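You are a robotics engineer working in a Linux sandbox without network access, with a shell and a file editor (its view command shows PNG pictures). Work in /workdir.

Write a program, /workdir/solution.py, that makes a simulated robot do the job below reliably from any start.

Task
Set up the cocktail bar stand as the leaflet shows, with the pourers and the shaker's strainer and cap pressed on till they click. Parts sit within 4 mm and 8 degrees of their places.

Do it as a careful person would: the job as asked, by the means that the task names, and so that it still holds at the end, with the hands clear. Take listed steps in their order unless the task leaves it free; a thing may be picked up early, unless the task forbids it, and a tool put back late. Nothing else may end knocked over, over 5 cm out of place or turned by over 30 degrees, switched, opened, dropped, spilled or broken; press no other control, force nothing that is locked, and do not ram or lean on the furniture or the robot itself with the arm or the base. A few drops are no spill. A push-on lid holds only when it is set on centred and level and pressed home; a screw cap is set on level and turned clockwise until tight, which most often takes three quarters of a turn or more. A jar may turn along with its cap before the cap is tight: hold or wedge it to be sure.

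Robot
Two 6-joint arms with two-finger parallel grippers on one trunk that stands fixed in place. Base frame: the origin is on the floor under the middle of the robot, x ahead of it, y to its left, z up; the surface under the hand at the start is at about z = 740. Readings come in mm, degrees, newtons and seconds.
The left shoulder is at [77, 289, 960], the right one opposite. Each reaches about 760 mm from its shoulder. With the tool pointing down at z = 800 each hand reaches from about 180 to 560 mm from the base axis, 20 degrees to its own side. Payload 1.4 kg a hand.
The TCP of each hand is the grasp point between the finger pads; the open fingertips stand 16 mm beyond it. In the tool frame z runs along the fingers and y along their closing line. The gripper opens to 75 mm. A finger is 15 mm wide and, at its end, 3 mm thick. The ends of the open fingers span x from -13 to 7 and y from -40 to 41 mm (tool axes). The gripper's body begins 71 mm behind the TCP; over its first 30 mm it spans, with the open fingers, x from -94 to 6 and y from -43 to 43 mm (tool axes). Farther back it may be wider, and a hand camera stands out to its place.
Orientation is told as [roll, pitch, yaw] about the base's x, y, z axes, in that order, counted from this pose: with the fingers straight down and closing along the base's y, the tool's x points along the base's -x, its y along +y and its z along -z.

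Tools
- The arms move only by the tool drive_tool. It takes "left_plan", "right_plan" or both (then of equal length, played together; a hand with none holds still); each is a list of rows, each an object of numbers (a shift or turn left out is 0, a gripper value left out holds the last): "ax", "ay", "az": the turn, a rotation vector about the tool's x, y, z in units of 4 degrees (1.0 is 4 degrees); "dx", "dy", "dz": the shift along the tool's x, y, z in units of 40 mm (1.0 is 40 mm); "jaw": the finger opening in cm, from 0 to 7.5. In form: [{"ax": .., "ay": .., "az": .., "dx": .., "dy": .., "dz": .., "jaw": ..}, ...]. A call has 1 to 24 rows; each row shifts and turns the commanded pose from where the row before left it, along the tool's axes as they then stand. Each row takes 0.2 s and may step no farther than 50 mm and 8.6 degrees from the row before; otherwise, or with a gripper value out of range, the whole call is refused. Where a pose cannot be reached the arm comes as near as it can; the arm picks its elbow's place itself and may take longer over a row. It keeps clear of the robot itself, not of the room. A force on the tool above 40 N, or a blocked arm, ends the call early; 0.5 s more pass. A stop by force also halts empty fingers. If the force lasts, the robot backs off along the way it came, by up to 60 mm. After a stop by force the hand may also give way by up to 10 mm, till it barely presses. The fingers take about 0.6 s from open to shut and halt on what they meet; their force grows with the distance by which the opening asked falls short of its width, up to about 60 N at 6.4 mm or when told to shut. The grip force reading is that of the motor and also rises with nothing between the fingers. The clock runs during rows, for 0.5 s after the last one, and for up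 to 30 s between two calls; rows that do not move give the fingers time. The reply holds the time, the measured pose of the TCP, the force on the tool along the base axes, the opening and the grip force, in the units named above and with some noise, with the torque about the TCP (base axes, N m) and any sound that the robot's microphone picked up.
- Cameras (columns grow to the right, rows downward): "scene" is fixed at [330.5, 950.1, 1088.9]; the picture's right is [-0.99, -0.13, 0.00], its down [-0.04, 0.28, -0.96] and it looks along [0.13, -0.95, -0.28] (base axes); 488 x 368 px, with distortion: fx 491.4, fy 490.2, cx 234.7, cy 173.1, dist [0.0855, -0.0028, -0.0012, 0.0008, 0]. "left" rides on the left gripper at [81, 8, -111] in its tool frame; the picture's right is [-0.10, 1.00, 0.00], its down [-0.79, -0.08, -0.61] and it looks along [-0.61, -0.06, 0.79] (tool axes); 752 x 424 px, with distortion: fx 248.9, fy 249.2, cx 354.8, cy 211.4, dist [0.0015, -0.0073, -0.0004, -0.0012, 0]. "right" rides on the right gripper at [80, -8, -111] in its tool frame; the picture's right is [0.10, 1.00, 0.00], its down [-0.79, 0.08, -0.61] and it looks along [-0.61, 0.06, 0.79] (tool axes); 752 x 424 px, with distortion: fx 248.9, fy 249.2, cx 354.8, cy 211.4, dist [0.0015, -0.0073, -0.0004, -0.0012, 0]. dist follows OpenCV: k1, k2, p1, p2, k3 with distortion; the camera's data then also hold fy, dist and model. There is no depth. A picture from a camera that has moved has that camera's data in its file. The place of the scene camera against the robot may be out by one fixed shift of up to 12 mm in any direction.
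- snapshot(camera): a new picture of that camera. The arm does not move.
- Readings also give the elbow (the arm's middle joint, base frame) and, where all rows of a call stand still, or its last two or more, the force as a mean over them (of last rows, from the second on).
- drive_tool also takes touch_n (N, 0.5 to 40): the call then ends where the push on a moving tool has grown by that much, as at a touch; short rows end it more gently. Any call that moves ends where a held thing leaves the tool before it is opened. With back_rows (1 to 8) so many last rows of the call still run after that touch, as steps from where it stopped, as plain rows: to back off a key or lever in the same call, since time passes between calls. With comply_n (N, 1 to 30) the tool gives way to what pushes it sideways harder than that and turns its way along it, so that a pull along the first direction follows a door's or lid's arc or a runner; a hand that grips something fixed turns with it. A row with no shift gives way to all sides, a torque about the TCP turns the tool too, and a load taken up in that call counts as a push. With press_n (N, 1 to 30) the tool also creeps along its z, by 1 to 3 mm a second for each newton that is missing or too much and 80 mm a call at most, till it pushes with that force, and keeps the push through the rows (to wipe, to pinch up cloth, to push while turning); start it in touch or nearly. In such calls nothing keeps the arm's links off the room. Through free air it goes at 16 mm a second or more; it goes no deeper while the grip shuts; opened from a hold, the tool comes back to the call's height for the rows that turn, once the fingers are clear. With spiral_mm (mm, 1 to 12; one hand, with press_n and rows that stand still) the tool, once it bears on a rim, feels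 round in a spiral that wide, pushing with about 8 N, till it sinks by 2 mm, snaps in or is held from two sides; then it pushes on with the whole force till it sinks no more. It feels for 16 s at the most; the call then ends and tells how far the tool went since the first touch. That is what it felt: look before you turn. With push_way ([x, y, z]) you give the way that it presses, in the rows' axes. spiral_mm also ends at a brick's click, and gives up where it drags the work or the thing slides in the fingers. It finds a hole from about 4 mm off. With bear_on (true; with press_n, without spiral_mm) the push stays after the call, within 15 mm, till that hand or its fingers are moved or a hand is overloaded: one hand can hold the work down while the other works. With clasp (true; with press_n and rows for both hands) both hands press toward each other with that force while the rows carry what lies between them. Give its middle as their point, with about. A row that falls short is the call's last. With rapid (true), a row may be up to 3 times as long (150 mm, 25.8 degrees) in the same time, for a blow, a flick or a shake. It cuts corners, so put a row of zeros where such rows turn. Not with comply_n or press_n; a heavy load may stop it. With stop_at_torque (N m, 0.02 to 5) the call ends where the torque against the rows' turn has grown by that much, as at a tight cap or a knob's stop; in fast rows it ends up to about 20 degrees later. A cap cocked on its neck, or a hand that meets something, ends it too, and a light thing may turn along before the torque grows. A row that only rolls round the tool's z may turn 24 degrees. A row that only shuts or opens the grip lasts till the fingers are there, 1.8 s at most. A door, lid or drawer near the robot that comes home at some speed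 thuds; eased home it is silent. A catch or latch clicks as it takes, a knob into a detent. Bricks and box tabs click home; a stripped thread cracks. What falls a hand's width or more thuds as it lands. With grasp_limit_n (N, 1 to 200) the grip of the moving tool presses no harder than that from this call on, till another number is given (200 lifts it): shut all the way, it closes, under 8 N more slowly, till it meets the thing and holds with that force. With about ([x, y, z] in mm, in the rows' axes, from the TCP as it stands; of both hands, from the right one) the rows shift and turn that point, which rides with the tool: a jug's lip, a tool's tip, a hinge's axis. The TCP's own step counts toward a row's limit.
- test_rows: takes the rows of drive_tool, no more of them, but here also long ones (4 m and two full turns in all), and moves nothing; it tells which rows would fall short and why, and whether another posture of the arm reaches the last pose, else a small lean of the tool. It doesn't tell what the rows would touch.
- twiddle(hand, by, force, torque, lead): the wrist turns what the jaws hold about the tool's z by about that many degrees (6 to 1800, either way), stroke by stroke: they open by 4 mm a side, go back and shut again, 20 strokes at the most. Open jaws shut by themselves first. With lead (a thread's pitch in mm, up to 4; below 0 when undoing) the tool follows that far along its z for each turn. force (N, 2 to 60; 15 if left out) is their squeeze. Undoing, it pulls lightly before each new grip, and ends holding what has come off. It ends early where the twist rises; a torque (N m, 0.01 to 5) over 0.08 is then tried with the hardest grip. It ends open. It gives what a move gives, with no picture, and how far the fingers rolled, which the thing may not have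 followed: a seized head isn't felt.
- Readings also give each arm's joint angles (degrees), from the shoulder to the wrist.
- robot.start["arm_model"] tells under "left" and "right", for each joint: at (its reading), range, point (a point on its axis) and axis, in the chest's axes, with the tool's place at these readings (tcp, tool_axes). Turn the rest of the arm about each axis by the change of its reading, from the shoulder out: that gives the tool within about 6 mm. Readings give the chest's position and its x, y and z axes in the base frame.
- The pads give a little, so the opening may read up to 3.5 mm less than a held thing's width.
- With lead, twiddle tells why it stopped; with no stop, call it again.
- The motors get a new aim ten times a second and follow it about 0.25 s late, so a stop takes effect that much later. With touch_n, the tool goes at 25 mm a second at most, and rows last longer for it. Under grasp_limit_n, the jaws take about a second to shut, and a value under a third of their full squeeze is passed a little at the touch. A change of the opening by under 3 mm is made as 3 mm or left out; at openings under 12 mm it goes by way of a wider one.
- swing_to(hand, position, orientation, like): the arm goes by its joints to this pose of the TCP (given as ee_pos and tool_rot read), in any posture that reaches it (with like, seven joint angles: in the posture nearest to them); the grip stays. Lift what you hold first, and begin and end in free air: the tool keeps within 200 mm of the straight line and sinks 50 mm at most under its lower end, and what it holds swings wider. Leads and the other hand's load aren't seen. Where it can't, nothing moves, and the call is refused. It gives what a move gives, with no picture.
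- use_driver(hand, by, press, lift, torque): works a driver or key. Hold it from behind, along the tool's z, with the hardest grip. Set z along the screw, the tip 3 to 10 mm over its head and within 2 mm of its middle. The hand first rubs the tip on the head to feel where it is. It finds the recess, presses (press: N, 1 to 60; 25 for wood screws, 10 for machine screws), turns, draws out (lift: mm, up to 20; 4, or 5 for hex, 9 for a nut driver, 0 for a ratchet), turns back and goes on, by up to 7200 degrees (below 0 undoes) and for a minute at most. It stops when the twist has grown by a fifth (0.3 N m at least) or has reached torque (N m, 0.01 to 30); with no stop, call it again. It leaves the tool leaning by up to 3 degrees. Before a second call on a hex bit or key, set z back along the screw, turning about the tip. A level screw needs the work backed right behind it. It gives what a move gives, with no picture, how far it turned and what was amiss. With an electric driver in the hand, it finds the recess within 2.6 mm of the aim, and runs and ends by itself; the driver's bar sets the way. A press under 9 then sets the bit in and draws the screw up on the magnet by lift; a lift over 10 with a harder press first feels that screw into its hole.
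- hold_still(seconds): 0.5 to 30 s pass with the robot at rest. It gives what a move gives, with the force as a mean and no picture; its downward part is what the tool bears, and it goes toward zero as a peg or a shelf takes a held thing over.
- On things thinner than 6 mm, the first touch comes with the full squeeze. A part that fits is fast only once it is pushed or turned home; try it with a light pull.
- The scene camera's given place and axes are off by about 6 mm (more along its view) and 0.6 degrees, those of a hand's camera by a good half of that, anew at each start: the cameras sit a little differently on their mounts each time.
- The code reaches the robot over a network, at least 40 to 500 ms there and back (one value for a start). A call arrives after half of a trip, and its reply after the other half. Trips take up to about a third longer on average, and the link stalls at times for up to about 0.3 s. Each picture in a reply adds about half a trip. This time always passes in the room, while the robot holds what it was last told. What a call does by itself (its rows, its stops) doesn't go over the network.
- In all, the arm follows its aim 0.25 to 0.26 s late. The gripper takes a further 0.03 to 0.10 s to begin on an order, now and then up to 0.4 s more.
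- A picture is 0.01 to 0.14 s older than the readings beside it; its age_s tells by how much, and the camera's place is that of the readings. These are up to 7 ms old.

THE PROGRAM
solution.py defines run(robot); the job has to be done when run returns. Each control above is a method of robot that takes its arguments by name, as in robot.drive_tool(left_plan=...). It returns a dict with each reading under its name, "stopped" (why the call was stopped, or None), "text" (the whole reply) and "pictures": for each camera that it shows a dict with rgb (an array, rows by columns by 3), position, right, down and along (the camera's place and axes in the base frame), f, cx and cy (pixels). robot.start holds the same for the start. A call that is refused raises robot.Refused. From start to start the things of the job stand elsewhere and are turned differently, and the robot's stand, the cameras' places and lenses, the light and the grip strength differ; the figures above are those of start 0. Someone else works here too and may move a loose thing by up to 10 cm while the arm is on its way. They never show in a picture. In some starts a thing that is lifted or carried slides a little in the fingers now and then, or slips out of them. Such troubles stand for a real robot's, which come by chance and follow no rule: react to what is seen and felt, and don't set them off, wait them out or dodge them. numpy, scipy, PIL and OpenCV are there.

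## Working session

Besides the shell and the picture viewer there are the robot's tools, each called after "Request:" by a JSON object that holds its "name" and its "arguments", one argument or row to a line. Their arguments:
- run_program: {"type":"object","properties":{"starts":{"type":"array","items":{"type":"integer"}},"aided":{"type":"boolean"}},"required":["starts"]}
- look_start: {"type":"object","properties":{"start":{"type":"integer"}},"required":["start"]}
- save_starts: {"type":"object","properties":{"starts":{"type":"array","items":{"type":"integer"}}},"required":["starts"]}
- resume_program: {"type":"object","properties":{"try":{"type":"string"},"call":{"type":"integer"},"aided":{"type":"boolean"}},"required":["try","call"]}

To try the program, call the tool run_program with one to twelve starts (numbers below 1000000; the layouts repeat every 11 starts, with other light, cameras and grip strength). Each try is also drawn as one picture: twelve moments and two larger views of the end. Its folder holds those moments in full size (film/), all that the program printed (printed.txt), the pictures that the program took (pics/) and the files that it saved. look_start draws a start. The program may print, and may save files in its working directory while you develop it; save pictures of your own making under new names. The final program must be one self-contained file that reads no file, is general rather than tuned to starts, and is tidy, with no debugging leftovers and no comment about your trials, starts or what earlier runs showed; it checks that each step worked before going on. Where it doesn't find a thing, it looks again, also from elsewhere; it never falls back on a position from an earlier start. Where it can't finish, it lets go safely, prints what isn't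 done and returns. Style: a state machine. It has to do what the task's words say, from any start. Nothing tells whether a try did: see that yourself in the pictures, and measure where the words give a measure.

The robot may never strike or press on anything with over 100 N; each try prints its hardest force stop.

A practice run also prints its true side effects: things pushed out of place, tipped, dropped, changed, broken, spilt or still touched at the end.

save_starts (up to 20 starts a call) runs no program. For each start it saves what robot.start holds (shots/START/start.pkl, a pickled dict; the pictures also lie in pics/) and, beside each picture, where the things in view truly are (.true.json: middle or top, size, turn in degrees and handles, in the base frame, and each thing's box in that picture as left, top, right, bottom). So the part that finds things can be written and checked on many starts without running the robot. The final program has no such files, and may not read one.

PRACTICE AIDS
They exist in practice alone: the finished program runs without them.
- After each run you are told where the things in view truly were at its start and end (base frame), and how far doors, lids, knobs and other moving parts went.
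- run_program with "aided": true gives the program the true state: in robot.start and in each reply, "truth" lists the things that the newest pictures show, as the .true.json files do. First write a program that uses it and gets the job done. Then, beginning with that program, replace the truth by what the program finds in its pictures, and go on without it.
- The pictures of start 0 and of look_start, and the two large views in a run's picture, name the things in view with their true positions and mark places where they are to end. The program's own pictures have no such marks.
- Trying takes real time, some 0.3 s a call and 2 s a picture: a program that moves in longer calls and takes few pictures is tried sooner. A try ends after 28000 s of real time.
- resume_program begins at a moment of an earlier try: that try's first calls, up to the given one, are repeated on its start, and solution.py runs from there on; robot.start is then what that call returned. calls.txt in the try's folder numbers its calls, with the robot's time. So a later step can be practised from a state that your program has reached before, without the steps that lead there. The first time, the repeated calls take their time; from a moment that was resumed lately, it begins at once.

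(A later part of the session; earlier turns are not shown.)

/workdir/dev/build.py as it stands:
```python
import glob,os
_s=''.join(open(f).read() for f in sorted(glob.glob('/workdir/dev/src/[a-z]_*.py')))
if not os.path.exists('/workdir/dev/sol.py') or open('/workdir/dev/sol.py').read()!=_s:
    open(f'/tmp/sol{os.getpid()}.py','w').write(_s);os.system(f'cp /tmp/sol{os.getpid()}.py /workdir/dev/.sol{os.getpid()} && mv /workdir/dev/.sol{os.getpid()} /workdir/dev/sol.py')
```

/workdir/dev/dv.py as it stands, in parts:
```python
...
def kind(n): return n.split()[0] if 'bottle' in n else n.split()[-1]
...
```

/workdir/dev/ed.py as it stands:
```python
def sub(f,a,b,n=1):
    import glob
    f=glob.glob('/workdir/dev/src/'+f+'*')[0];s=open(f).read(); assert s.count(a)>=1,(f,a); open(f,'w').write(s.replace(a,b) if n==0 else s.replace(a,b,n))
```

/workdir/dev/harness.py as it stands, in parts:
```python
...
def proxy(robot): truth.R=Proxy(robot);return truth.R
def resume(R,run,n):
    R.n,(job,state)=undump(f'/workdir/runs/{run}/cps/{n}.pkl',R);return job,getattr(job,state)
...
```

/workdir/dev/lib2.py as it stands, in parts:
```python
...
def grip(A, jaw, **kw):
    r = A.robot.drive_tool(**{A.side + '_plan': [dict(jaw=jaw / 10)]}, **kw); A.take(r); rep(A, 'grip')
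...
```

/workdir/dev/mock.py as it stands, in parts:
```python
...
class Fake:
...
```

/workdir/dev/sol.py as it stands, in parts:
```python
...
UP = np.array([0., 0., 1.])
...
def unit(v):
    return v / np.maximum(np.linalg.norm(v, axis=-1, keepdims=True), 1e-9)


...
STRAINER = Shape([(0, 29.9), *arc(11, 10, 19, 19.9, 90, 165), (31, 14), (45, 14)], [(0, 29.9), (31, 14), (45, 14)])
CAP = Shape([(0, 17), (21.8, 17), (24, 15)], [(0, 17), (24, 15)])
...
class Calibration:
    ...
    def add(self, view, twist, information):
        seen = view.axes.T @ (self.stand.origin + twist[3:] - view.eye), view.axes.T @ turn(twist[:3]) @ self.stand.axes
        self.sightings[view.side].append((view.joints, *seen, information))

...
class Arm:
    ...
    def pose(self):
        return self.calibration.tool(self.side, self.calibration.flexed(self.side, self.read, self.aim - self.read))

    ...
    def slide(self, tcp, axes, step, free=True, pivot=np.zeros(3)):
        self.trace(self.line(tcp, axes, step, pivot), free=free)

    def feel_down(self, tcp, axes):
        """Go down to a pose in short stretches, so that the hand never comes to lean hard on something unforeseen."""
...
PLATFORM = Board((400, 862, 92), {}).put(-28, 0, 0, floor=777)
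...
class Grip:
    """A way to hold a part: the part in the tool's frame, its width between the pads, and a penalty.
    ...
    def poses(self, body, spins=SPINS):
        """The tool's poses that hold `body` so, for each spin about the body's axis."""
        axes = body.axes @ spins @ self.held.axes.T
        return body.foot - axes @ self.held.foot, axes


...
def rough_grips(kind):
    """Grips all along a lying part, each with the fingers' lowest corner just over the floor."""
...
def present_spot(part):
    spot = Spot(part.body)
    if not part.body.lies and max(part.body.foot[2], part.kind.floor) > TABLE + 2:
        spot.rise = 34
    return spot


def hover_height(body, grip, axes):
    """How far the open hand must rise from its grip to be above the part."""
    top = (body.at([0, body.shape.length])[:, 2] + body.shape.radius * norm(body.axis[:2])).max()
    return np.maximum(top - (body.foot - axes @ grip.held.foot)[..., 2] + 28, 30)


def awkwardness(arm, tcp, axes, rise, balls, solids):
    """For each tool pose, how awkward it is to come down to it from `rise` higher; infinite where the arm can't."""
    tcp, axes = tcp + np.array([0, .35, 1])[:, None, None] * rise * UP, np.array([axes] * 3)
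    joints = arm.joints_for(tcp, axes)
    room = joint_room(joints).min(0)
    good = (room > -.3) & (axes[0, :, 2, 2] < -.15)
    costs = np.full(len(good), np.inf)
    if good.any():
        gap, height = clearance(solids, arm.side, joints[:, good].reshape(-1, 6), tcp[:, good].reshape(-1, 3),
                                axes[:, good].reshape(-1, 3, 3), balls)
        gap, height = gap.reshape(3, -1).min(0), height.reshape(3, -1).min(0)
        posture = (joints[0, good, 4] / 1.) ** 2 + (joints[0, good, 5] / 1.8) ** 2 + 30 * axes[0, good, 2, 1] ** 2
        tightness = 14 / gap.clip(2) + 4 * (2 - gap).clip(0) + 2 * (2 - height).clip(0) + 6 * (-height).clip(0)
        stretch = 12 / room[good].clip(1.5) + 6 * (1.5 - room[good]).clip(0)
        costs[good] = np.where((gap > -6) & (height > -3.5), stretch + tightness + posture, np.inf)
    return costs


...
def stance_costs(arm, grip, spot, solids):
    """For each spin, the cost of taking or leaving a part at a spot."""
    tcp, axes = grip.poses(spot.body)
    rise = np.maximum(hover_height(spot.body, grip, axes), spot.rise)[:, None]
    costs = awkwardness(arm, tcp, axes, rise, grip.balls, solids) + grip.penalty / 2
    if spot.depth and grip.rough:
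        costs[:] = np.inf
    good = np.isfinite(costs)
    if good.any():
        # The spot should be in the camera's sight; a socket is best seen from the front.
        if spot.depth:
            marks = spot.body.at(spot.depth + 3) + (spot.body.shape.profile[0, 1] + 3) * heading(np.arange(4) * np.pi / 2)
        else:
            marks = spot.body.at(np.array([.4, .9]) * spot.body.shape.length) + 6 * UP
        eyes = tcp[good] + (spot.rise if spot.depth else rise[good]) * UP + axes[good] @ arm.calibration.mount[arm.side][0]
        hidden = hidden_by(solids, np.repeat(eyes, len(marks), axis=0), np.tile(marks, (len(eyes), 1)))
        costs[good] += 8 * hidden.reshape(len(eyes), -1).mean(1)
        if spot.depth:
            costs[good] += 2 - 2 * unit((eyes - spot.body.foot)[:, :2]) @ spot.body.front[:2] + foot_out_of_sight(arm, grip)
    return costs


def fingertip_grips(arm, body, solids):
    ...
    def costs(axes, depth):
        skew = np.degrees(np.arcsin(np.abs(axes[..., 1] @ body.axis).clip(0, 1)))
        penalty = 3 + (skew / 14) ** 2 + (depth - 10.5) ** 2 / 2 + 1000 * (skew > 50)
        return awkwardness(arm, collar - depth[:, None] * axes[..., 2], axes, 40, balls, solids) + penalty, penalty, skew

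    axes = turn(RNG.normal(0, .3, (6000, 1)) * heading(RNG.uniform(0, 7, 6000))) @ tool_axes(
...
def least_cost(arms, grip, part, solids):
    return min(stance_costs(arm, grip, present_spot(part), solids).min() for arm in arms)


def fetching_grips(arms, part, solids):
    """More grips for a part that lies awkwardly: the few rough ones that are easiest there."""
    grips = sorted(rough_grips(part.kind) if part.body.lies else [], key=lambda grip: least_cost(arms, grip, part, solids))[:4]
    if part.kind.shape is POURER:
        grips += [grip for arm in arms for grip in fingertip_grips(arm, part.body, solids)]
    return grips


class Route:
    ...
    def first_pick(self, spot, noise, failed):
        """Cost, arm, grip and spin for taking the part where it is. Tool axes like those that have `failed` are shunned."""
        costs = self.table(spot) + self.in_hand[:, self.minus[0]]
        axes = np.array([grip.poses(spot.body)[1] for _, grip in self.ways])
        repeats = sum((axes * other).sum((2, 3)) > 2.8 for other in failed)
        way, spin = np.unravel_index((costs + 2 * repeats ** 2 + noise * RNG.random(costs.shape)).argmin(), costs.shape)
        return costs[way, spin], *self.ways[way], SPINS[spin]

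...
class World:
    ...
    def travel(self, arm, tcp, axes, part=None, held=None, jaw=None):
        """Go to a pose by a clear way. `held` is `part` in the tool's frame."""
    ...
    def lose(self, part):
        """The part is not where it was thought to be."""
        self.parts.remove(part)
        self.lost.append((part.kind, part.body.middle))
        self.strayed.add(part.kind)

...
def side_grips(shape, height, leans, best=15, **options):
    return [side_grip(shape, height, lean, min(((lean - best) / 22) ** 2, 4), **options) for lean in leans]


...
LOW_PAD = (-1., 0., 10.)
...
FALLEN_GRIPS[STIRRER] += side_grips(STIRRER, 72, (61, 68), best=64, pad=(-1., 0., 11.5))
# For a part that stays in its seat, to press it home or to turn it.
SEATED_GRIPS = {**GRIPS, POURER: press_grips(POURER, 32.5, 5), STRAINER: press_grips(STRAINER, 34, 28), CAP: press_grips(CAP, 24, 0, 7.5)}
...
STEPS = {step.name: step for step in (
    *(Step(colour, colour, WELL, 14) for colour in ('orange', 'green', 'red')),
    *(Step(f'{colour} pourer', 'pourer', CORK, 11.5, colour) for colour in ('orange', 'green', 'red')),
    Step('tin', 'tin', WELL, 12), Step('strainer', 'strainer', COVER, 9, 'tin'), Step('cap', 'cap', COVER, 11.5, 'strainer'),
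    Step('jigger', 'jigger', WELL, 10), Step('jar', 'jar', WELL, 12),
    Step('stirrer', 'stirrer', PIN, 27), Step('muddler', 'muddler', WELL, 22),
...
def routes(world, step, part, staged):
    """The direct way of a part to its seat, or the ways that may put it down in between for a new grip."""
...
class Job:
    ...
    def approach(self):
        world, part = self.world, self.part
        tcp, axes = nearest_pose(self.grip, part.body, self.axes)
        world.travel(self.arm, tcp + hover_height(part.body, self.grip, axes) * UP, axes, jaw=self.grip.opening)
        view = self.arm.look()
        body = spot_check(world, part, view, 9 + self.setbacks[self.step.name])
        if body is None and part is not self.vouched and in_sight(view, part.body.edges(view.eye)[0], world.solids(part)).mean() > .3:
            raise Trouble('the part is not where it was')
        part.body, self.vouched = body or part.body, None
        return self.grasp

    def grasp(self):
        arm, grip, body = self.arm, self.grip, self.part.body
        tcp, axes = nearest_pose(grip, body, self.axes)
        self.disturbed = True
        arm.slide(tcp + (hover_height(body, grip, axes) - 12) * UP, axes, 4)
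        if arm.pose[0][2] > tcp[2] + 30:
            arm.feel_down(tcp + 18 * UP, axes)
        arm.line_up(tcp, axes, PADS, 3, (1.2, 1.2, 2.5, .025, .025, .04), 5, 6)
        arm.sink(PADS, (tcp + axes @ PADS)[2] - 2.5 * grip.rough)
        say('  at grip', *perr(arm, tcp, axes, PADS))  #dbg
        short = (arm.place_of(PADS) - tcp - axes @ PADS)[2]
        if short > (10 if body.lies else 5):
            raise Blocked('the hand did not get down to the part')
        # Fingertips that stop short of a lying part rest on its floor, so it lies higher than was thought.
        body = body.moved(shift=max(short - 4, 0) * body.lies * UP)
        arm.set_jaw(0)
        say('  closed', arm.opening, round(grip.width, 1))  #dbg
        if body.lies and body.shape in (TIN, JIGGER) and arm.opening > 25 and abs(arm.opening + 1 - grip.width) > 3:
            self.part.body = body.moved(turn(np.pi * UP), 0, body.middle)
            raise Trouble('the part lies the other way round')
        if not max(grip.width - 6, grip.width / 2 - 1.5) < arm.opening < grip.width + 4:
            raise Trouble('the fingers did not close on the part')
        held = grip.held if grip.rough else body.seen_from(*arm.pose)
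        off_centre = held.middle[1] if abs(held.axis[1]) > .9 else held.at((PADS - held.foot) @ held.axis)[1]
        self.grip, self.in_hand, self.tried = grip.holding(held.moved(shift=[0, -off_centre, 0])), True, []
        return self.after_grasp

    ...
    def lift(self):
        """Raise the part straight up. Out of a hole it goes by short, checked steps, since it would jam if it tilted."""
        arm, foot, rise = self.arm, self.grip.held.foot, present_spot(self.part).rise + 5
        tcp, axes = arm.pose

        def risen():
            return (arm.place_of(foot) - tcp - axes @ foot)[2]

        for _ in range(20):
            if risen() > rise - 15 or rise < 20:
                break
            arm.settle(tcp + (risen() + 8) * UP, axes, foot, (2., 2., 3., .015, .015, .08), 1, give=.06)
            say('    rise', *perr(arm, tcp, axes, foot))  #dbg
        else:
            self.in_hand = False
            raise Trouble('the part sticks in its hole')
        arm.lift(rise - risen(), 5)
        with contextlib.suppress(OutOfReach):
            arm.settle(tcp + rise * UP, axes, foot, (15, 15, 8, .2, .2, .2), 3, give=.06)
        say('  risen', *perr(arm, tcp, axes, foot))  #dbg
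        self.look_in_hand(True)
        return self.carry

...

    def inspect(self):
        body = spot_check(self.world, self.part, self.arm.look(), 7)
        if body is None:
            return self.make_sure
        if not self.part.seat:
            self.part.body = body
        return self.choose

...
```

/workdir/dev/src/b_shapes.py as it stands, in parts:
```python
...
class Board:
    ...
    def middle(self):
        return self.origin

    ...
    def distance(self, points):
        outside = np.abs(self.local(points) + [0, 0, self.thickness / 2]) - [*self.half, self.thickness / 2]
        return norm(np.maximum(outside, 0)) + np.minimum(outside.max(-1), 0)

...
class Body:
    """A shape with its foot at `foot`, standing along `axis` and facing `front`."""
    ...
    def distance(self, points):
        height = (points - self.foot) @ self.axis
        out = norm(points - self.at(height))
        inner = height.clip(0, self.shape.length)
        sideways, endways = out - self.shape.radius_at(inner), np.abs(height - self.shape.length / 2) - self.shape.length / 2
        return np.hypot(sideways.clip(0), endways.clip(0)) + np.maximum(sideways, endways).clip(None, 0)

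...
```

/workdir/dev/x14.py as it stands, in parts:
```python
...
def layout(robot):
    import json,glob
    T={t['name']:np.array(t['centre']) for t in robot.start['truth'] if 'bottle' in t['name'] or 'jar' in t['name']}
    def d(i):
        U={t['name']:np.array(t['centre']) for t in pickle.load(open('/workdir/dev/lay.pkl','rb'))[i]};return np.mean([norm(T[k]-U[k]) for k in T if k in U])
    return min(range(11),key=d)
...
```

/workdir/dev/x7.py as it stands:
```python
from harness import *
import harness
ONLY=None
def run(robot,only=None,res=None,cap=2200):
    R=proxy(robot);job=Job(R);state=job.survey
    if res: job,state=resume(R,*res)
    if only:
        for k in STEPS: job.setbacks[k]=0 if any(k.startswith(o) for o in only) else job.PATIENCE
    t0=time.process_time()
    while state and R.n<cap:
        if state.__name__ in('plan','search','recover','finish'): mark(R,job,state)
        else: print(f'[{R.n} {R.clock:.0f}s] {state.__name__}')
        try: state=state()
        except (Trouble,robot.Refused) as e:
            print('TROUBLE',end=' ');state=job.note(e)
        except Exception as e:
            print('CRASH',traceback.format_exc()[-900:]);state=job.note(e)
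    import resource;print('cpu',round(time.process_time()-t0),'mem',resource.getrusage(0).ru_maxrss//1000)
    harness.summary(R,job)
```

View /workdir/runs/048_start209/film/11_3093s.png

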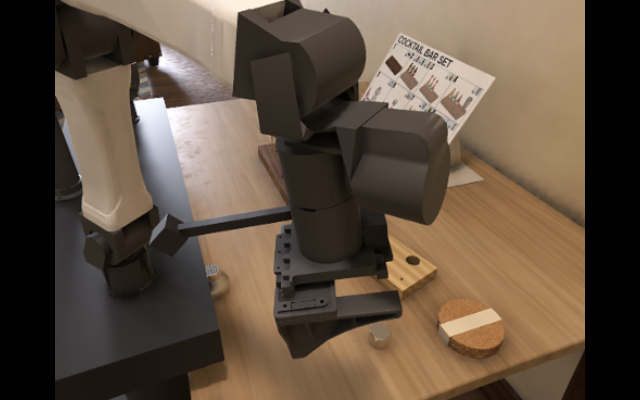

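```bash
cd /workdir; python3 - <<'E'
import re,glob,numpy as np
for s in range(200,211):
    L=open(f'runs/048_start{s}/printed.txt').read().split('\n')[:60];o=[]
    for l in L:
        m=re.match(r'\s+candidate (\w+) \[\s*([-\d.]+)\s+([-\d.]+)',l)
        if m and float(m.group(2))<290: o.append((m.group(1),round(float(m.group(2))),round(float(m.group(3)))))
    print(s%11,o)
print()
for f in sorted(glob.glob('runs/04[2-8]_*/printed.txt')):
    L=open(f).read().split('\n');last=None
    for i,l in enumerate(L):
        m=re.match(r'^([a-z 0-9]+) cost .* at \[\s*([-\d.]+)\s+([-\d.]+)',l)
        if m: last=(m.group(1),float(m.group(2)),float(m.group(3)));picked=False
        if last and 'closed' in l: picked=True
        if 'is lost' in l and last and not picked:
            for k in L[i:i+60]:
                m=re.match(r'^([a-z 0-9]+) cost .* at \[\s*([-\d.]+)\s+([-\d.]+)',k)
                if m:
                    d=np.array([float(m.group(2))-last[1],float(m.group(3))-last[2]])
                    if m.group(1)==last[0]: print(f.split('/')[1],last,d.round(),round(np.hypot(*d)))
                    break
E
```

```text
2 [('jar', 289, 54), ('stirrer', 210, 560)]
3 [('green', 209, 180), ('tin', 252, -224)]
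4 [('tin', 200, -236)]
5 [('red', 241, 429), ('cap', 281, -248)]
6 []
7 []
8 [('cap', 256, -221)]
9 [('strainer', 285, -242)]
10 []
0 [('green', 266, 481), ('strainer', 206, -221), ('pick', 268, 463)]
1 [('tin', 256, -247), ('strainer', 220, -420)]

043_start13 ('green pourer', 362.9, 21.4) [-63.   2.] 63
043_start13 ('jar', 290.8, 53.8) [15. 22.] 27
043_start14 ('cap', 520.2, 25.7) [138.  -8.] 139
043_start14 ('pick 4', 202.1, 159.6) [ 328. -389.] 509
043_start20 ('red pourer', 605.2, -46.7) [93. 18.] 94
043_start27 ('green pourer', 493.7, -61.2) [-60.  -2.] 60
044_start110 ('jar', 592.2, 233.3) [-48.  51.] 70
044_start111 ('green pourer', 389.4, -309.9) [-66.   2.] 66
044_start115 ('tin', 328.4, 21.9) [-66.  77.] 101
044_start118 ('stirrer', 502.8, -278.8) [152.  36.] 156
044_start119 ('green pourer', 391.7, -18.8) [-66.  80.] 104
045_start117 ('orange pourer', 380.9, -357.5) [70. 18.] 72
045_start117 ('muddler', 631.7, -331.1) [-82.   9.] 82
045_start117 ('pick 1', 573.7, -347.1) [ 4. 43.] 43
045_start117 ('pick 1', 577.7, -304.1) [ 21. 104.] 106
045_start117 ('pick 2', 636.7, -201.1) [-124.  -77.] 146
045_start117 ('pick 3', 643.7, -157.1) [-29.  -4.] 29
045_start127 ('green pourer', 627.9, -40.2) [  36. -245.] 247
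048_start200 ('stirrer', 210.1, 559.9) [ 404. -660.] 773
048_start200 ('stirrer', 614.1, -99.6) [ -35. -291.] 293
048_start204 ('strainer', 418.4, -169.0) [-20. -48.] 52
048_start205 ('strainer', 367.1, -191.1) [-49. -36.] 60
048_start209 ('strainer', 205.5, -221.3) [-36. -18.] 41
048_start209 ('pick 1', 266.7, 458.0) [ 212. -825.] 852
```

```bash
cd /workdir/dev; cat > p2.py <<'E'
from ed import sub
sub('h','''def awkwardness(arm, tcp, axes, rise, balls, solids):
    """For each tool pose, how awkward it is to come down to it from `rise` higher; infinite where the arm can't."""
    tcp, axes = tcp + np.array([0, .35, 1])[:, None, None] * rise * UP, np.array([axes] * 3)
''','''def way_out(body, axes):
    """The level shift, in the fingers' plane, that takes a part out from under the edge of the robot's platform; else zero."""
    level = unit(np.cross(UP, axes[..., 1]))
    return 60 * level * np.sign(level[..., :1]) * (PLATFORM.distance(np.r_[body.middle[:2], PLATFORM.origin[2]]) < 10)


def awkwardness(arm, tcp, axes, rise, aside, balls, solids):
    """For each tool pose, how awkward it is to come to it from `rise` higher and `aside`; infinite where the arm can't."""
    tcp, axes = np.array([tcp, tcp + aside + .35 * rise * UP, tcp + aside + rise * UP]), np.array([axes] * 3)
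''')
sub('h','''    costs = awkwardness(arm, tcp, axes, rise, grip.balls, solids) + grip.penalty / 2
''','''    costs = awkwardness(arm, tcp, axes, rise, way_out(spot.body, axes), grip.balls, solids) + grip.penalty / 2
''')
sub('h','''        return awkwardness(arm, collar - depth[:, None] * axes[..., 2], axes, 40, balls, solids) + penalty, penalty, skew
''','''        tcp = collar - depth[:, None] * axes[..., 2]
        return awkwardness(arm, tcp, axes, 40, way_out(body, axes), balls, solids) + penalty, penalty, skew
''')
sub('h','''    """More grips for a part that lies awkwardly: the few rough ones that are easiest there."""
    grips = sorted(rough_grips(part.kind) if part.body.lies else [], key=lambda grip: least_cost(arms, grip, part, solids))[:4]
''','''    """More grips for a part that rests awkwardly: the few rough ones that are easiest there."""
    grips = rough_grips(part.kind) if part.body.lies else LOW_GRIPS.get(part.kind.shape, [])
    grips = sorted(grips, key=lambda grip: least_cost(arms, grip, part, solids))[:4]
''')
sub('k','''# For a part that stays in its seat''','''LOW_GRIPS = {shape: [Grip(grip.held, grip.width, 8., rough=True) for grip in side_grips(shape, 11, (-20, -30, -40), pad=LOW_PAD)]
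             for shape in (STRAINER, CAP)}
# For a part that stays in its seat''')
sub('l','''        world.travel(self.arm, tcp + hover_height(part.body, self.grip, axes) * UP, axes, jaw=self.grip.opening)
''','''        tcp = tcp + way_out(part.body, axes) + hover_height(part.body, self.grip, axes) * UP
        world.travel(self.arm, tcp, axes, jaw=self.grip.opening)
''')
sub('l','''        self.disturbed = True
        arm.slide(tcp + (hover_height(body, grip, axes) - 12) * UP, axes, 4)
        if arm.pose[0][2] > tcp[2] + 30:
            arm.feel_down(tcp + 18 * UP, axes)
''','''        self.disturbed, aside = True, way_out(body, axes)
        arm.slide(tcp + aside + (hover_height(body, grip, axes) - 12) * UP, axes, 4)
        if arm.pose[0][2] > tcp[2] + 30:
            arm.feel_down(tcp + aside + 18 * UP, axes)
''')
sub('l','''        tcp, axes = arm.pose

        def risen():''','''        tcp, axes = arm.pose
        aside = way_out(self.part.body, axes)
        if aside.any():
            tcp = tcp + aside
            arm.slide(tcp + 4 * UP, axes, 4, free=False)

        def risen():''')
sub('l','''    def inspect(self):
        body = spot_check''','''    def inspect(self):
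        body = self.part.body
        if not (body.lies or body.shape.stands or self.part.seat or self.spot and self.spot.depth):
            self.world.lose(self.part)
            return self.choose
        body = spot_check''')
sub('l','''    def inspect(self):
''','''    def inspect(self):
        """Look at a part that has been let go. One that can't stand, and is in no hole, has toppled and must be found anew."""
''')
E
python3 p2.py; python3 build.py; cat > t30.py <<'E'
from harness import *
import mock
sol.say=lambda *a:0
R=proxy(mock.Fake(0));job,state=resume(R,'048_start209',750);w=job.world
for nm,step in (('strainer',STEPS['strainer']),('cap',STEPS['cap'])):
  p=[p for p in w.parts if p.kind.name==nm][0]
  if nm=='cap': w.parts=[q for q in w.parts if q.kind.name!='strainer']
  for x,y in ((190,-240),(183,-240),(178,-240),(169,-240),(163,-240),(157,-240),(169,-100),(169,-380)):
    p.body=Body(p.kind.shape,[x,y,740.])
    t=time.time();r=routes(w,step,p,True);c,arm,g,spin=r.first_pick(present_spot(p),0,[])
    print(nm,x,y,round(c,1),arm.side,g.held.axis,g.rough,way_out(p.body,g.poses(p.body,spin)[1]),round(time.time()-t,1))
E
./py t30.py
```

```text
strainer 190 -240 8.7 right [ 0.3 -0.  -0.9] False [ 0.  0. -0.] 1.4
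strainer 183 -240 19.9 right [ 0.3 -0.  -0.9] False [ 0. -0. -0.] 1.4
strainer 178 -240 21.7 right [ 0.5 -0.  -0.9] True [60.  -0.6 -0. ] 1.3
strainer 169 -240 32.5 right [ 0.5 -0.  -0.9] True [60.  -0.6 -0. ] 1.3
strainer 163 -240 44.5 right [ 0.5 -0.  -0.9] True [60.  -0.6 -0. ] 1.3
strainer 157 -240 98.7 right [ 0.6 -0.  -0.8] True [60.  -0.6 -0. ] 1.3
strainer 169 -100 32.7 right [ 0.5 -0.  -0.9] True [60.  -0.6 -0. ] 1.4
strainer 169 -380 32.6 right [ 0.5 -0.  -0.9] True [60.  -0.6 -0. ] 1.3
cap 190 -240 15.7 right [ 0.3 -0.  -0.9] False [ 0. -0. -0.] 1.3
cap 183 -240 19.9 right [ 0.3 -0.  -0.9] False [ 0. -0. -0.] 1.3
cap 178 -240 16.4 right [ 0.3 -0.  -0.9] False [60.  -0.6 -0. ] 1.3
cap 169 -240 31.6 right [ 0.5 -0.  -0.9] True [60.  -0.6 -0. ] 1.3
cap 163 -240 43.3 right [ 0.5 -0.  -0.9] True [60.  -0.6 -0. ] 1.3
cap 157 -240 97.5 right [ 0.6 -0.  -0.8] True [60.  -0.6 -0. ] 1.3
cap 169 -100 31.8 right [ 0.5 -0.  -0.9] True [60.  -0.6 -0. ] 1.4
cap 169 -380 31.7 right [ 0.5 -0.  -0.9] True [60.  -0.6 -0. ] 1.3
```

```bash
cd /workdir/dev; cat x14.py | head -50; cat use.sh; cat final.py; cat /workdir/solution.py
```

```text
"""full job with forced drops"""
from harness import *
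import harness,x7,random
ORANGE={0:(461,346),1:(596,350),5:(570,417),7:(357,-38),8:(317,124),9:(453,463),10:(367,387)}
DROPS={9:['stirrer','pick 1'],2:['stirrer','pick 2'],7:['muddler','stirrer'],4:['stirrer','tin']}
def layout(robot):
    import json,glob
    T={t['name']:np.array(t['centre']) for t in robot.start['truth'] if 'bottle' in t['name'] or 'jar' in t['name']}
    def d(i):
        U={t['name']:np.array(t['centre']) for t in pickle.load(open('/workdir/dev/lay.pkl','rb'))[i]};return np.mean([norm(T[k]-U[k]) for k in T if k in U])
    return min(range(11),key=d)
def run(robot):
    i=layout(robot);todo=list(DROPS.get(i,[]));print('layout',i,todo)
    go=Job.go_over;trace=Arm.trace;armed=[]
    def go_over(job,cost,spot,spin):
        if job.step.name in todo and np.isfinite(cost): todo.remove(job.step.name);armed.append(job)
        return go(job,cost,spot,spin)
    def tr(arm,path,*a,**k):
        if not armed: return trace(arm,path,*a,**k)
        job=armed.pop();n=max(1,int(len(path)*random.uniform(.1,1)));trace(arm,path[:n],*a,**k)
        print('DROP',job.step.name,job.grip.held.carried(*arm.pose).foot);arm.set_jaw(min(75,job.grip.width+14));arm.drive([arm.aim]*2);arm.set_jaw(0)
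        raise Trouble('forced drop')
    Job.go_over=go_over;Arm.trace=tr
    x7.run(robot,only=('tin','strainer','cap','stirrer','muddler','pick 1','pick 2'),cap=1400)
#!/bin/bash
cd /workdir/dev && python3 build.py && python3 -c "import $1" && printf "import sys\nsys.path.insert(0,'/workdir/dev')\nfrom $1 import run\n# $(date)\n" > ../solution.py
import re,subprocess,ast
subprocess.run(['python3','/workdir/dev/build.py'])
s=''.join(l for l in open('/workdir/dev/sol.py') if not l.rstrip().endswith('#dbg'))
ast.parse(s);open('/workdir/dev/final_sol.py','w').write(s);print(len(s.split('\n')),'lines',max(map(len,s.split('\n'))))
import sys
sys.path.insert(0,'/workdir/dev')
from x7 import run
# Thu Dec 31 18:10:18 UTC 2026
```

```bash
cd /workdir/dev; cat > x15.py <<'E'
from harness import *
import harness,x7,x14
def run(robot):
    i=x14.layout(robot)
    x7.run(robot,only={0:('tin','strainer','cap'),3:('orange','green')}[i],cap=900)
E
./use.sh x15
```

```text
(no output)
```

Request:
{"name": "run_program", "arguments": {
  "starts": [209,201],
  "aided": true
}}

```text
start 209: the program ran to its end; ended at 533 s after 275 calls; force stops 0; side effects: none; picture: runs/049_start209/film.png
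truly, at the start (base frame, mm): orange bitters bottle middle [461.0, 346.0, 787.0], turned -37.0 degrees; green bitters bottle middle [265.0, 479.0, 787.0], turned -162.0 degrees; red bitters bottle middle [371.0, 356.0, 787.0], turned 24.0 degrees; olive pick middle [472.0, -324.0, 789.0], turned -73.0 degrees; olive pick middle [485.0, -366.0, 789.0], turned -73.0 degrees; olive pick middle [481.0, -163.0, 789.0], turned -73.0 degrees; olive pick middle [491.0, -207.0, 789.0], turned -73.0 degrees; steel stirrer middle [512.0, -265.0, 819.0], turned -73.0 degrees; wooden muddler middle [530.0, -330.0, 815.0], turned -73.0 degrees; olive jar middle [594.0, 233.0, 774.0], turned 100.0 degrees; steel jigger middle [465.0, 442.0, 765.0], turned 160.0 degrees; shaker tin middle [331.0, -191.0, 790.0], turned -64.0 degrees; brass pourer middle [598.0, -91.0, 750.0], turned 14.0 degrees; brass pourer middle [606.0, -220.0, 750.0], turned 13.0 degrees; brass pourer middle [326.0, -425.0, 750.0], turned 27.0 degrees; shaker strainer middle [209.0, -222.0, 762.0], turned -150.0 degrees
truly, at the end (base frame, mm): orange bitters bottle middle [461.0, 346.0, 787.0], turned -37.0 degrees; green bitters bottle middle [265.0, 479.0, 787.0], turned -162.0 degrees; red bitters bottle middle [371.0, 356.0, 787.0], turned 24.0 degrees; olive pick middle [472.0, -324.0, 789.0], turned -73.0 degrees; olive pick middle [485.0, -366.0, 789.0], turned -73.0 degrees; olive pick middle [481.0, -163.0, 789.0], turned -73.0 degrees; olive pick middle [491.0, -207.0, 789.0], turned -73.0 degrees; steel stirrer middle [512.0, -265.0, 819.0], turned -73.0 degrees; wooden muddler middle [530.0, -330.0, 815.0], turned -73.0 degrees; olive jar middle [594.0, 233.0, 774.0], turned 100.0 degrees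; shaker tin middle [484.0, -70.0, 808.0], turned -72.0 degrees; brass pourer middle [598.0, -91.0, 750.0], turned 14.0 degrees; brass pourer middle [606.0, -220.0, 750.0], turned 13.0 degrees; brass pourer middle [326.0, -425.0, 750.0], turned 27.0 degrees; shaker strainer middle [484.0, -70.0, 871.0], turned 149.0 degrees; shaker cap middle [484.0, -70.0, 893.0], turned -158.0 degrees
irrer': 9, 'muddler': 9, 'pick 1': 9, 'pick 2': 9, 'pick 3': 9, 'pick 4': 9} calls 275 clock 532.6
.......................................................................................................................................................................................................................................................................................................................................................................................................................................................................................................................................................................................................................................................................................................................................................................................................................................................................................................................................................................................................................................................................................................................................................................................................................................................................................................................................................................................................................................................................................................................................................................................................................................................................................................................................................................................................................................................................................................................................................................................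.........................................................................................................................................................................................................................................................................................................................................................................................................................................................................................................

start 201: the program ran to its end; ended at 1510 s after 716 calls; force stops 0; side effects: none; picture: runs/049_start201/film.png
truly, at the start (base frame, mm): orange bitters bottle middle [393.0, 351.0, 787.0], turned 3.0 degrees; green bitters bottle middle [200.0, 181.0, 787.0], turned -129.0 degrees; red bitters bottle middle [560.0, 339.0, 787.0], turned -73.0 degrees; olive pick middle [445.0, -367.0, 789.0], turned -100.0 degrees; olive pick middle [437.0, -410.0, 789.0], turned -100.0 degrees; olive pick middle [524.0, -226.0, 789.0], turned -100.0 degrees; olive pick middle [514.0, -271.0, 789.0], turned -100.0 degrees; steel stirrer middle [507.0, -332.0, 819.0], turned -100.0 degrees; wooden muddler middle [493.0, -398.0, 815.0], turned -100.0 degrees; olive jar middle [287.0, -44.0, 774.0], turned -32.0 degrees; steel jigger middle [392.0, 291.0, 765.0], turned -176.0 degrees; shaker tin middle [244.0, -221.0, 790.0], turned -120.0 degrees; brass pourer middle [619.0, -443.0, 750.0], turned -124.0 degrees; brass pourer middle [557.0, -98.0, 750.0], turned -24.0 degrees; brass pourer middle [327.0, -151.0, 750.0], turned 180.0 degrees; shaker strainer middle [649.0, -310.0, 762.0], turned 164.0 degrees
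truly, at the end (base frame, mm): orange bitters bottle middle [485.0, 122.0, 803.0], turned -89.0 degrees; green bitters bottle middle [486.0, 58.0, 803.0], turned -90.0 degrees; red bitters bottle middle [560.0, 339.0, 787.0], turned -73.0 degrees; olive pick middle [445.0, -367.0, 789.0], turned -100.0 degrees; olive pick middle [437.0, -410.0, 789.0], turned -100.0 degrees; olive pick middle [524.0, -226.0, 789.0], turned -100.0 degrees; olive pick middle [514.0, -271.0, 789.0], turned -100.0 degrees; steel stirrer middle [507.0, -332.0, 819.0], turned -100.0 degrees; wooden muddler middle [493.0, -398.0, 815.0], turned -100.0 degrees; olive jar middle [287.0, -44.0, 774.0], turned -32.0 degrees; steel jigger middle [392.0, 291.0, 765.0], turned -176.0 degrees; shaker tin middle [244.0, -221.0, 790.0], turned -120.0 degrees; brass pourer middle [486.0, 58.0, 861.0], turned 175.0 degrees; brass pourer middle [557.0, -98.0, 750.0], turned -24.0 degrees; brass pourer middle [485.0, 122.0, 861.0], turned -144.0 degrees; shaker strainer middle [649.0, -310.0, 762.0], turned 164.0 degrees
rrer': 9, 'muddler': 9, 'pick 1': 9, 'pick 2': 9, 'pick 3': 9, 'pick 4': 9} calls 716 clock 1509.4
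................................................................................................................................................................................................................................................................................................................................................................................................................................................................................................................................................................................................................................................................................................................................................................................................................................................................................................................................................................................................................................................................................................................................................................................................................................................................................................................................................................................................................................................................................................................................................................................................................................................................................................................................................................................................................................................................................................................................................................................................................................................................................................................................................................................................................................................................................................................................................................................................................................................................................................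
```

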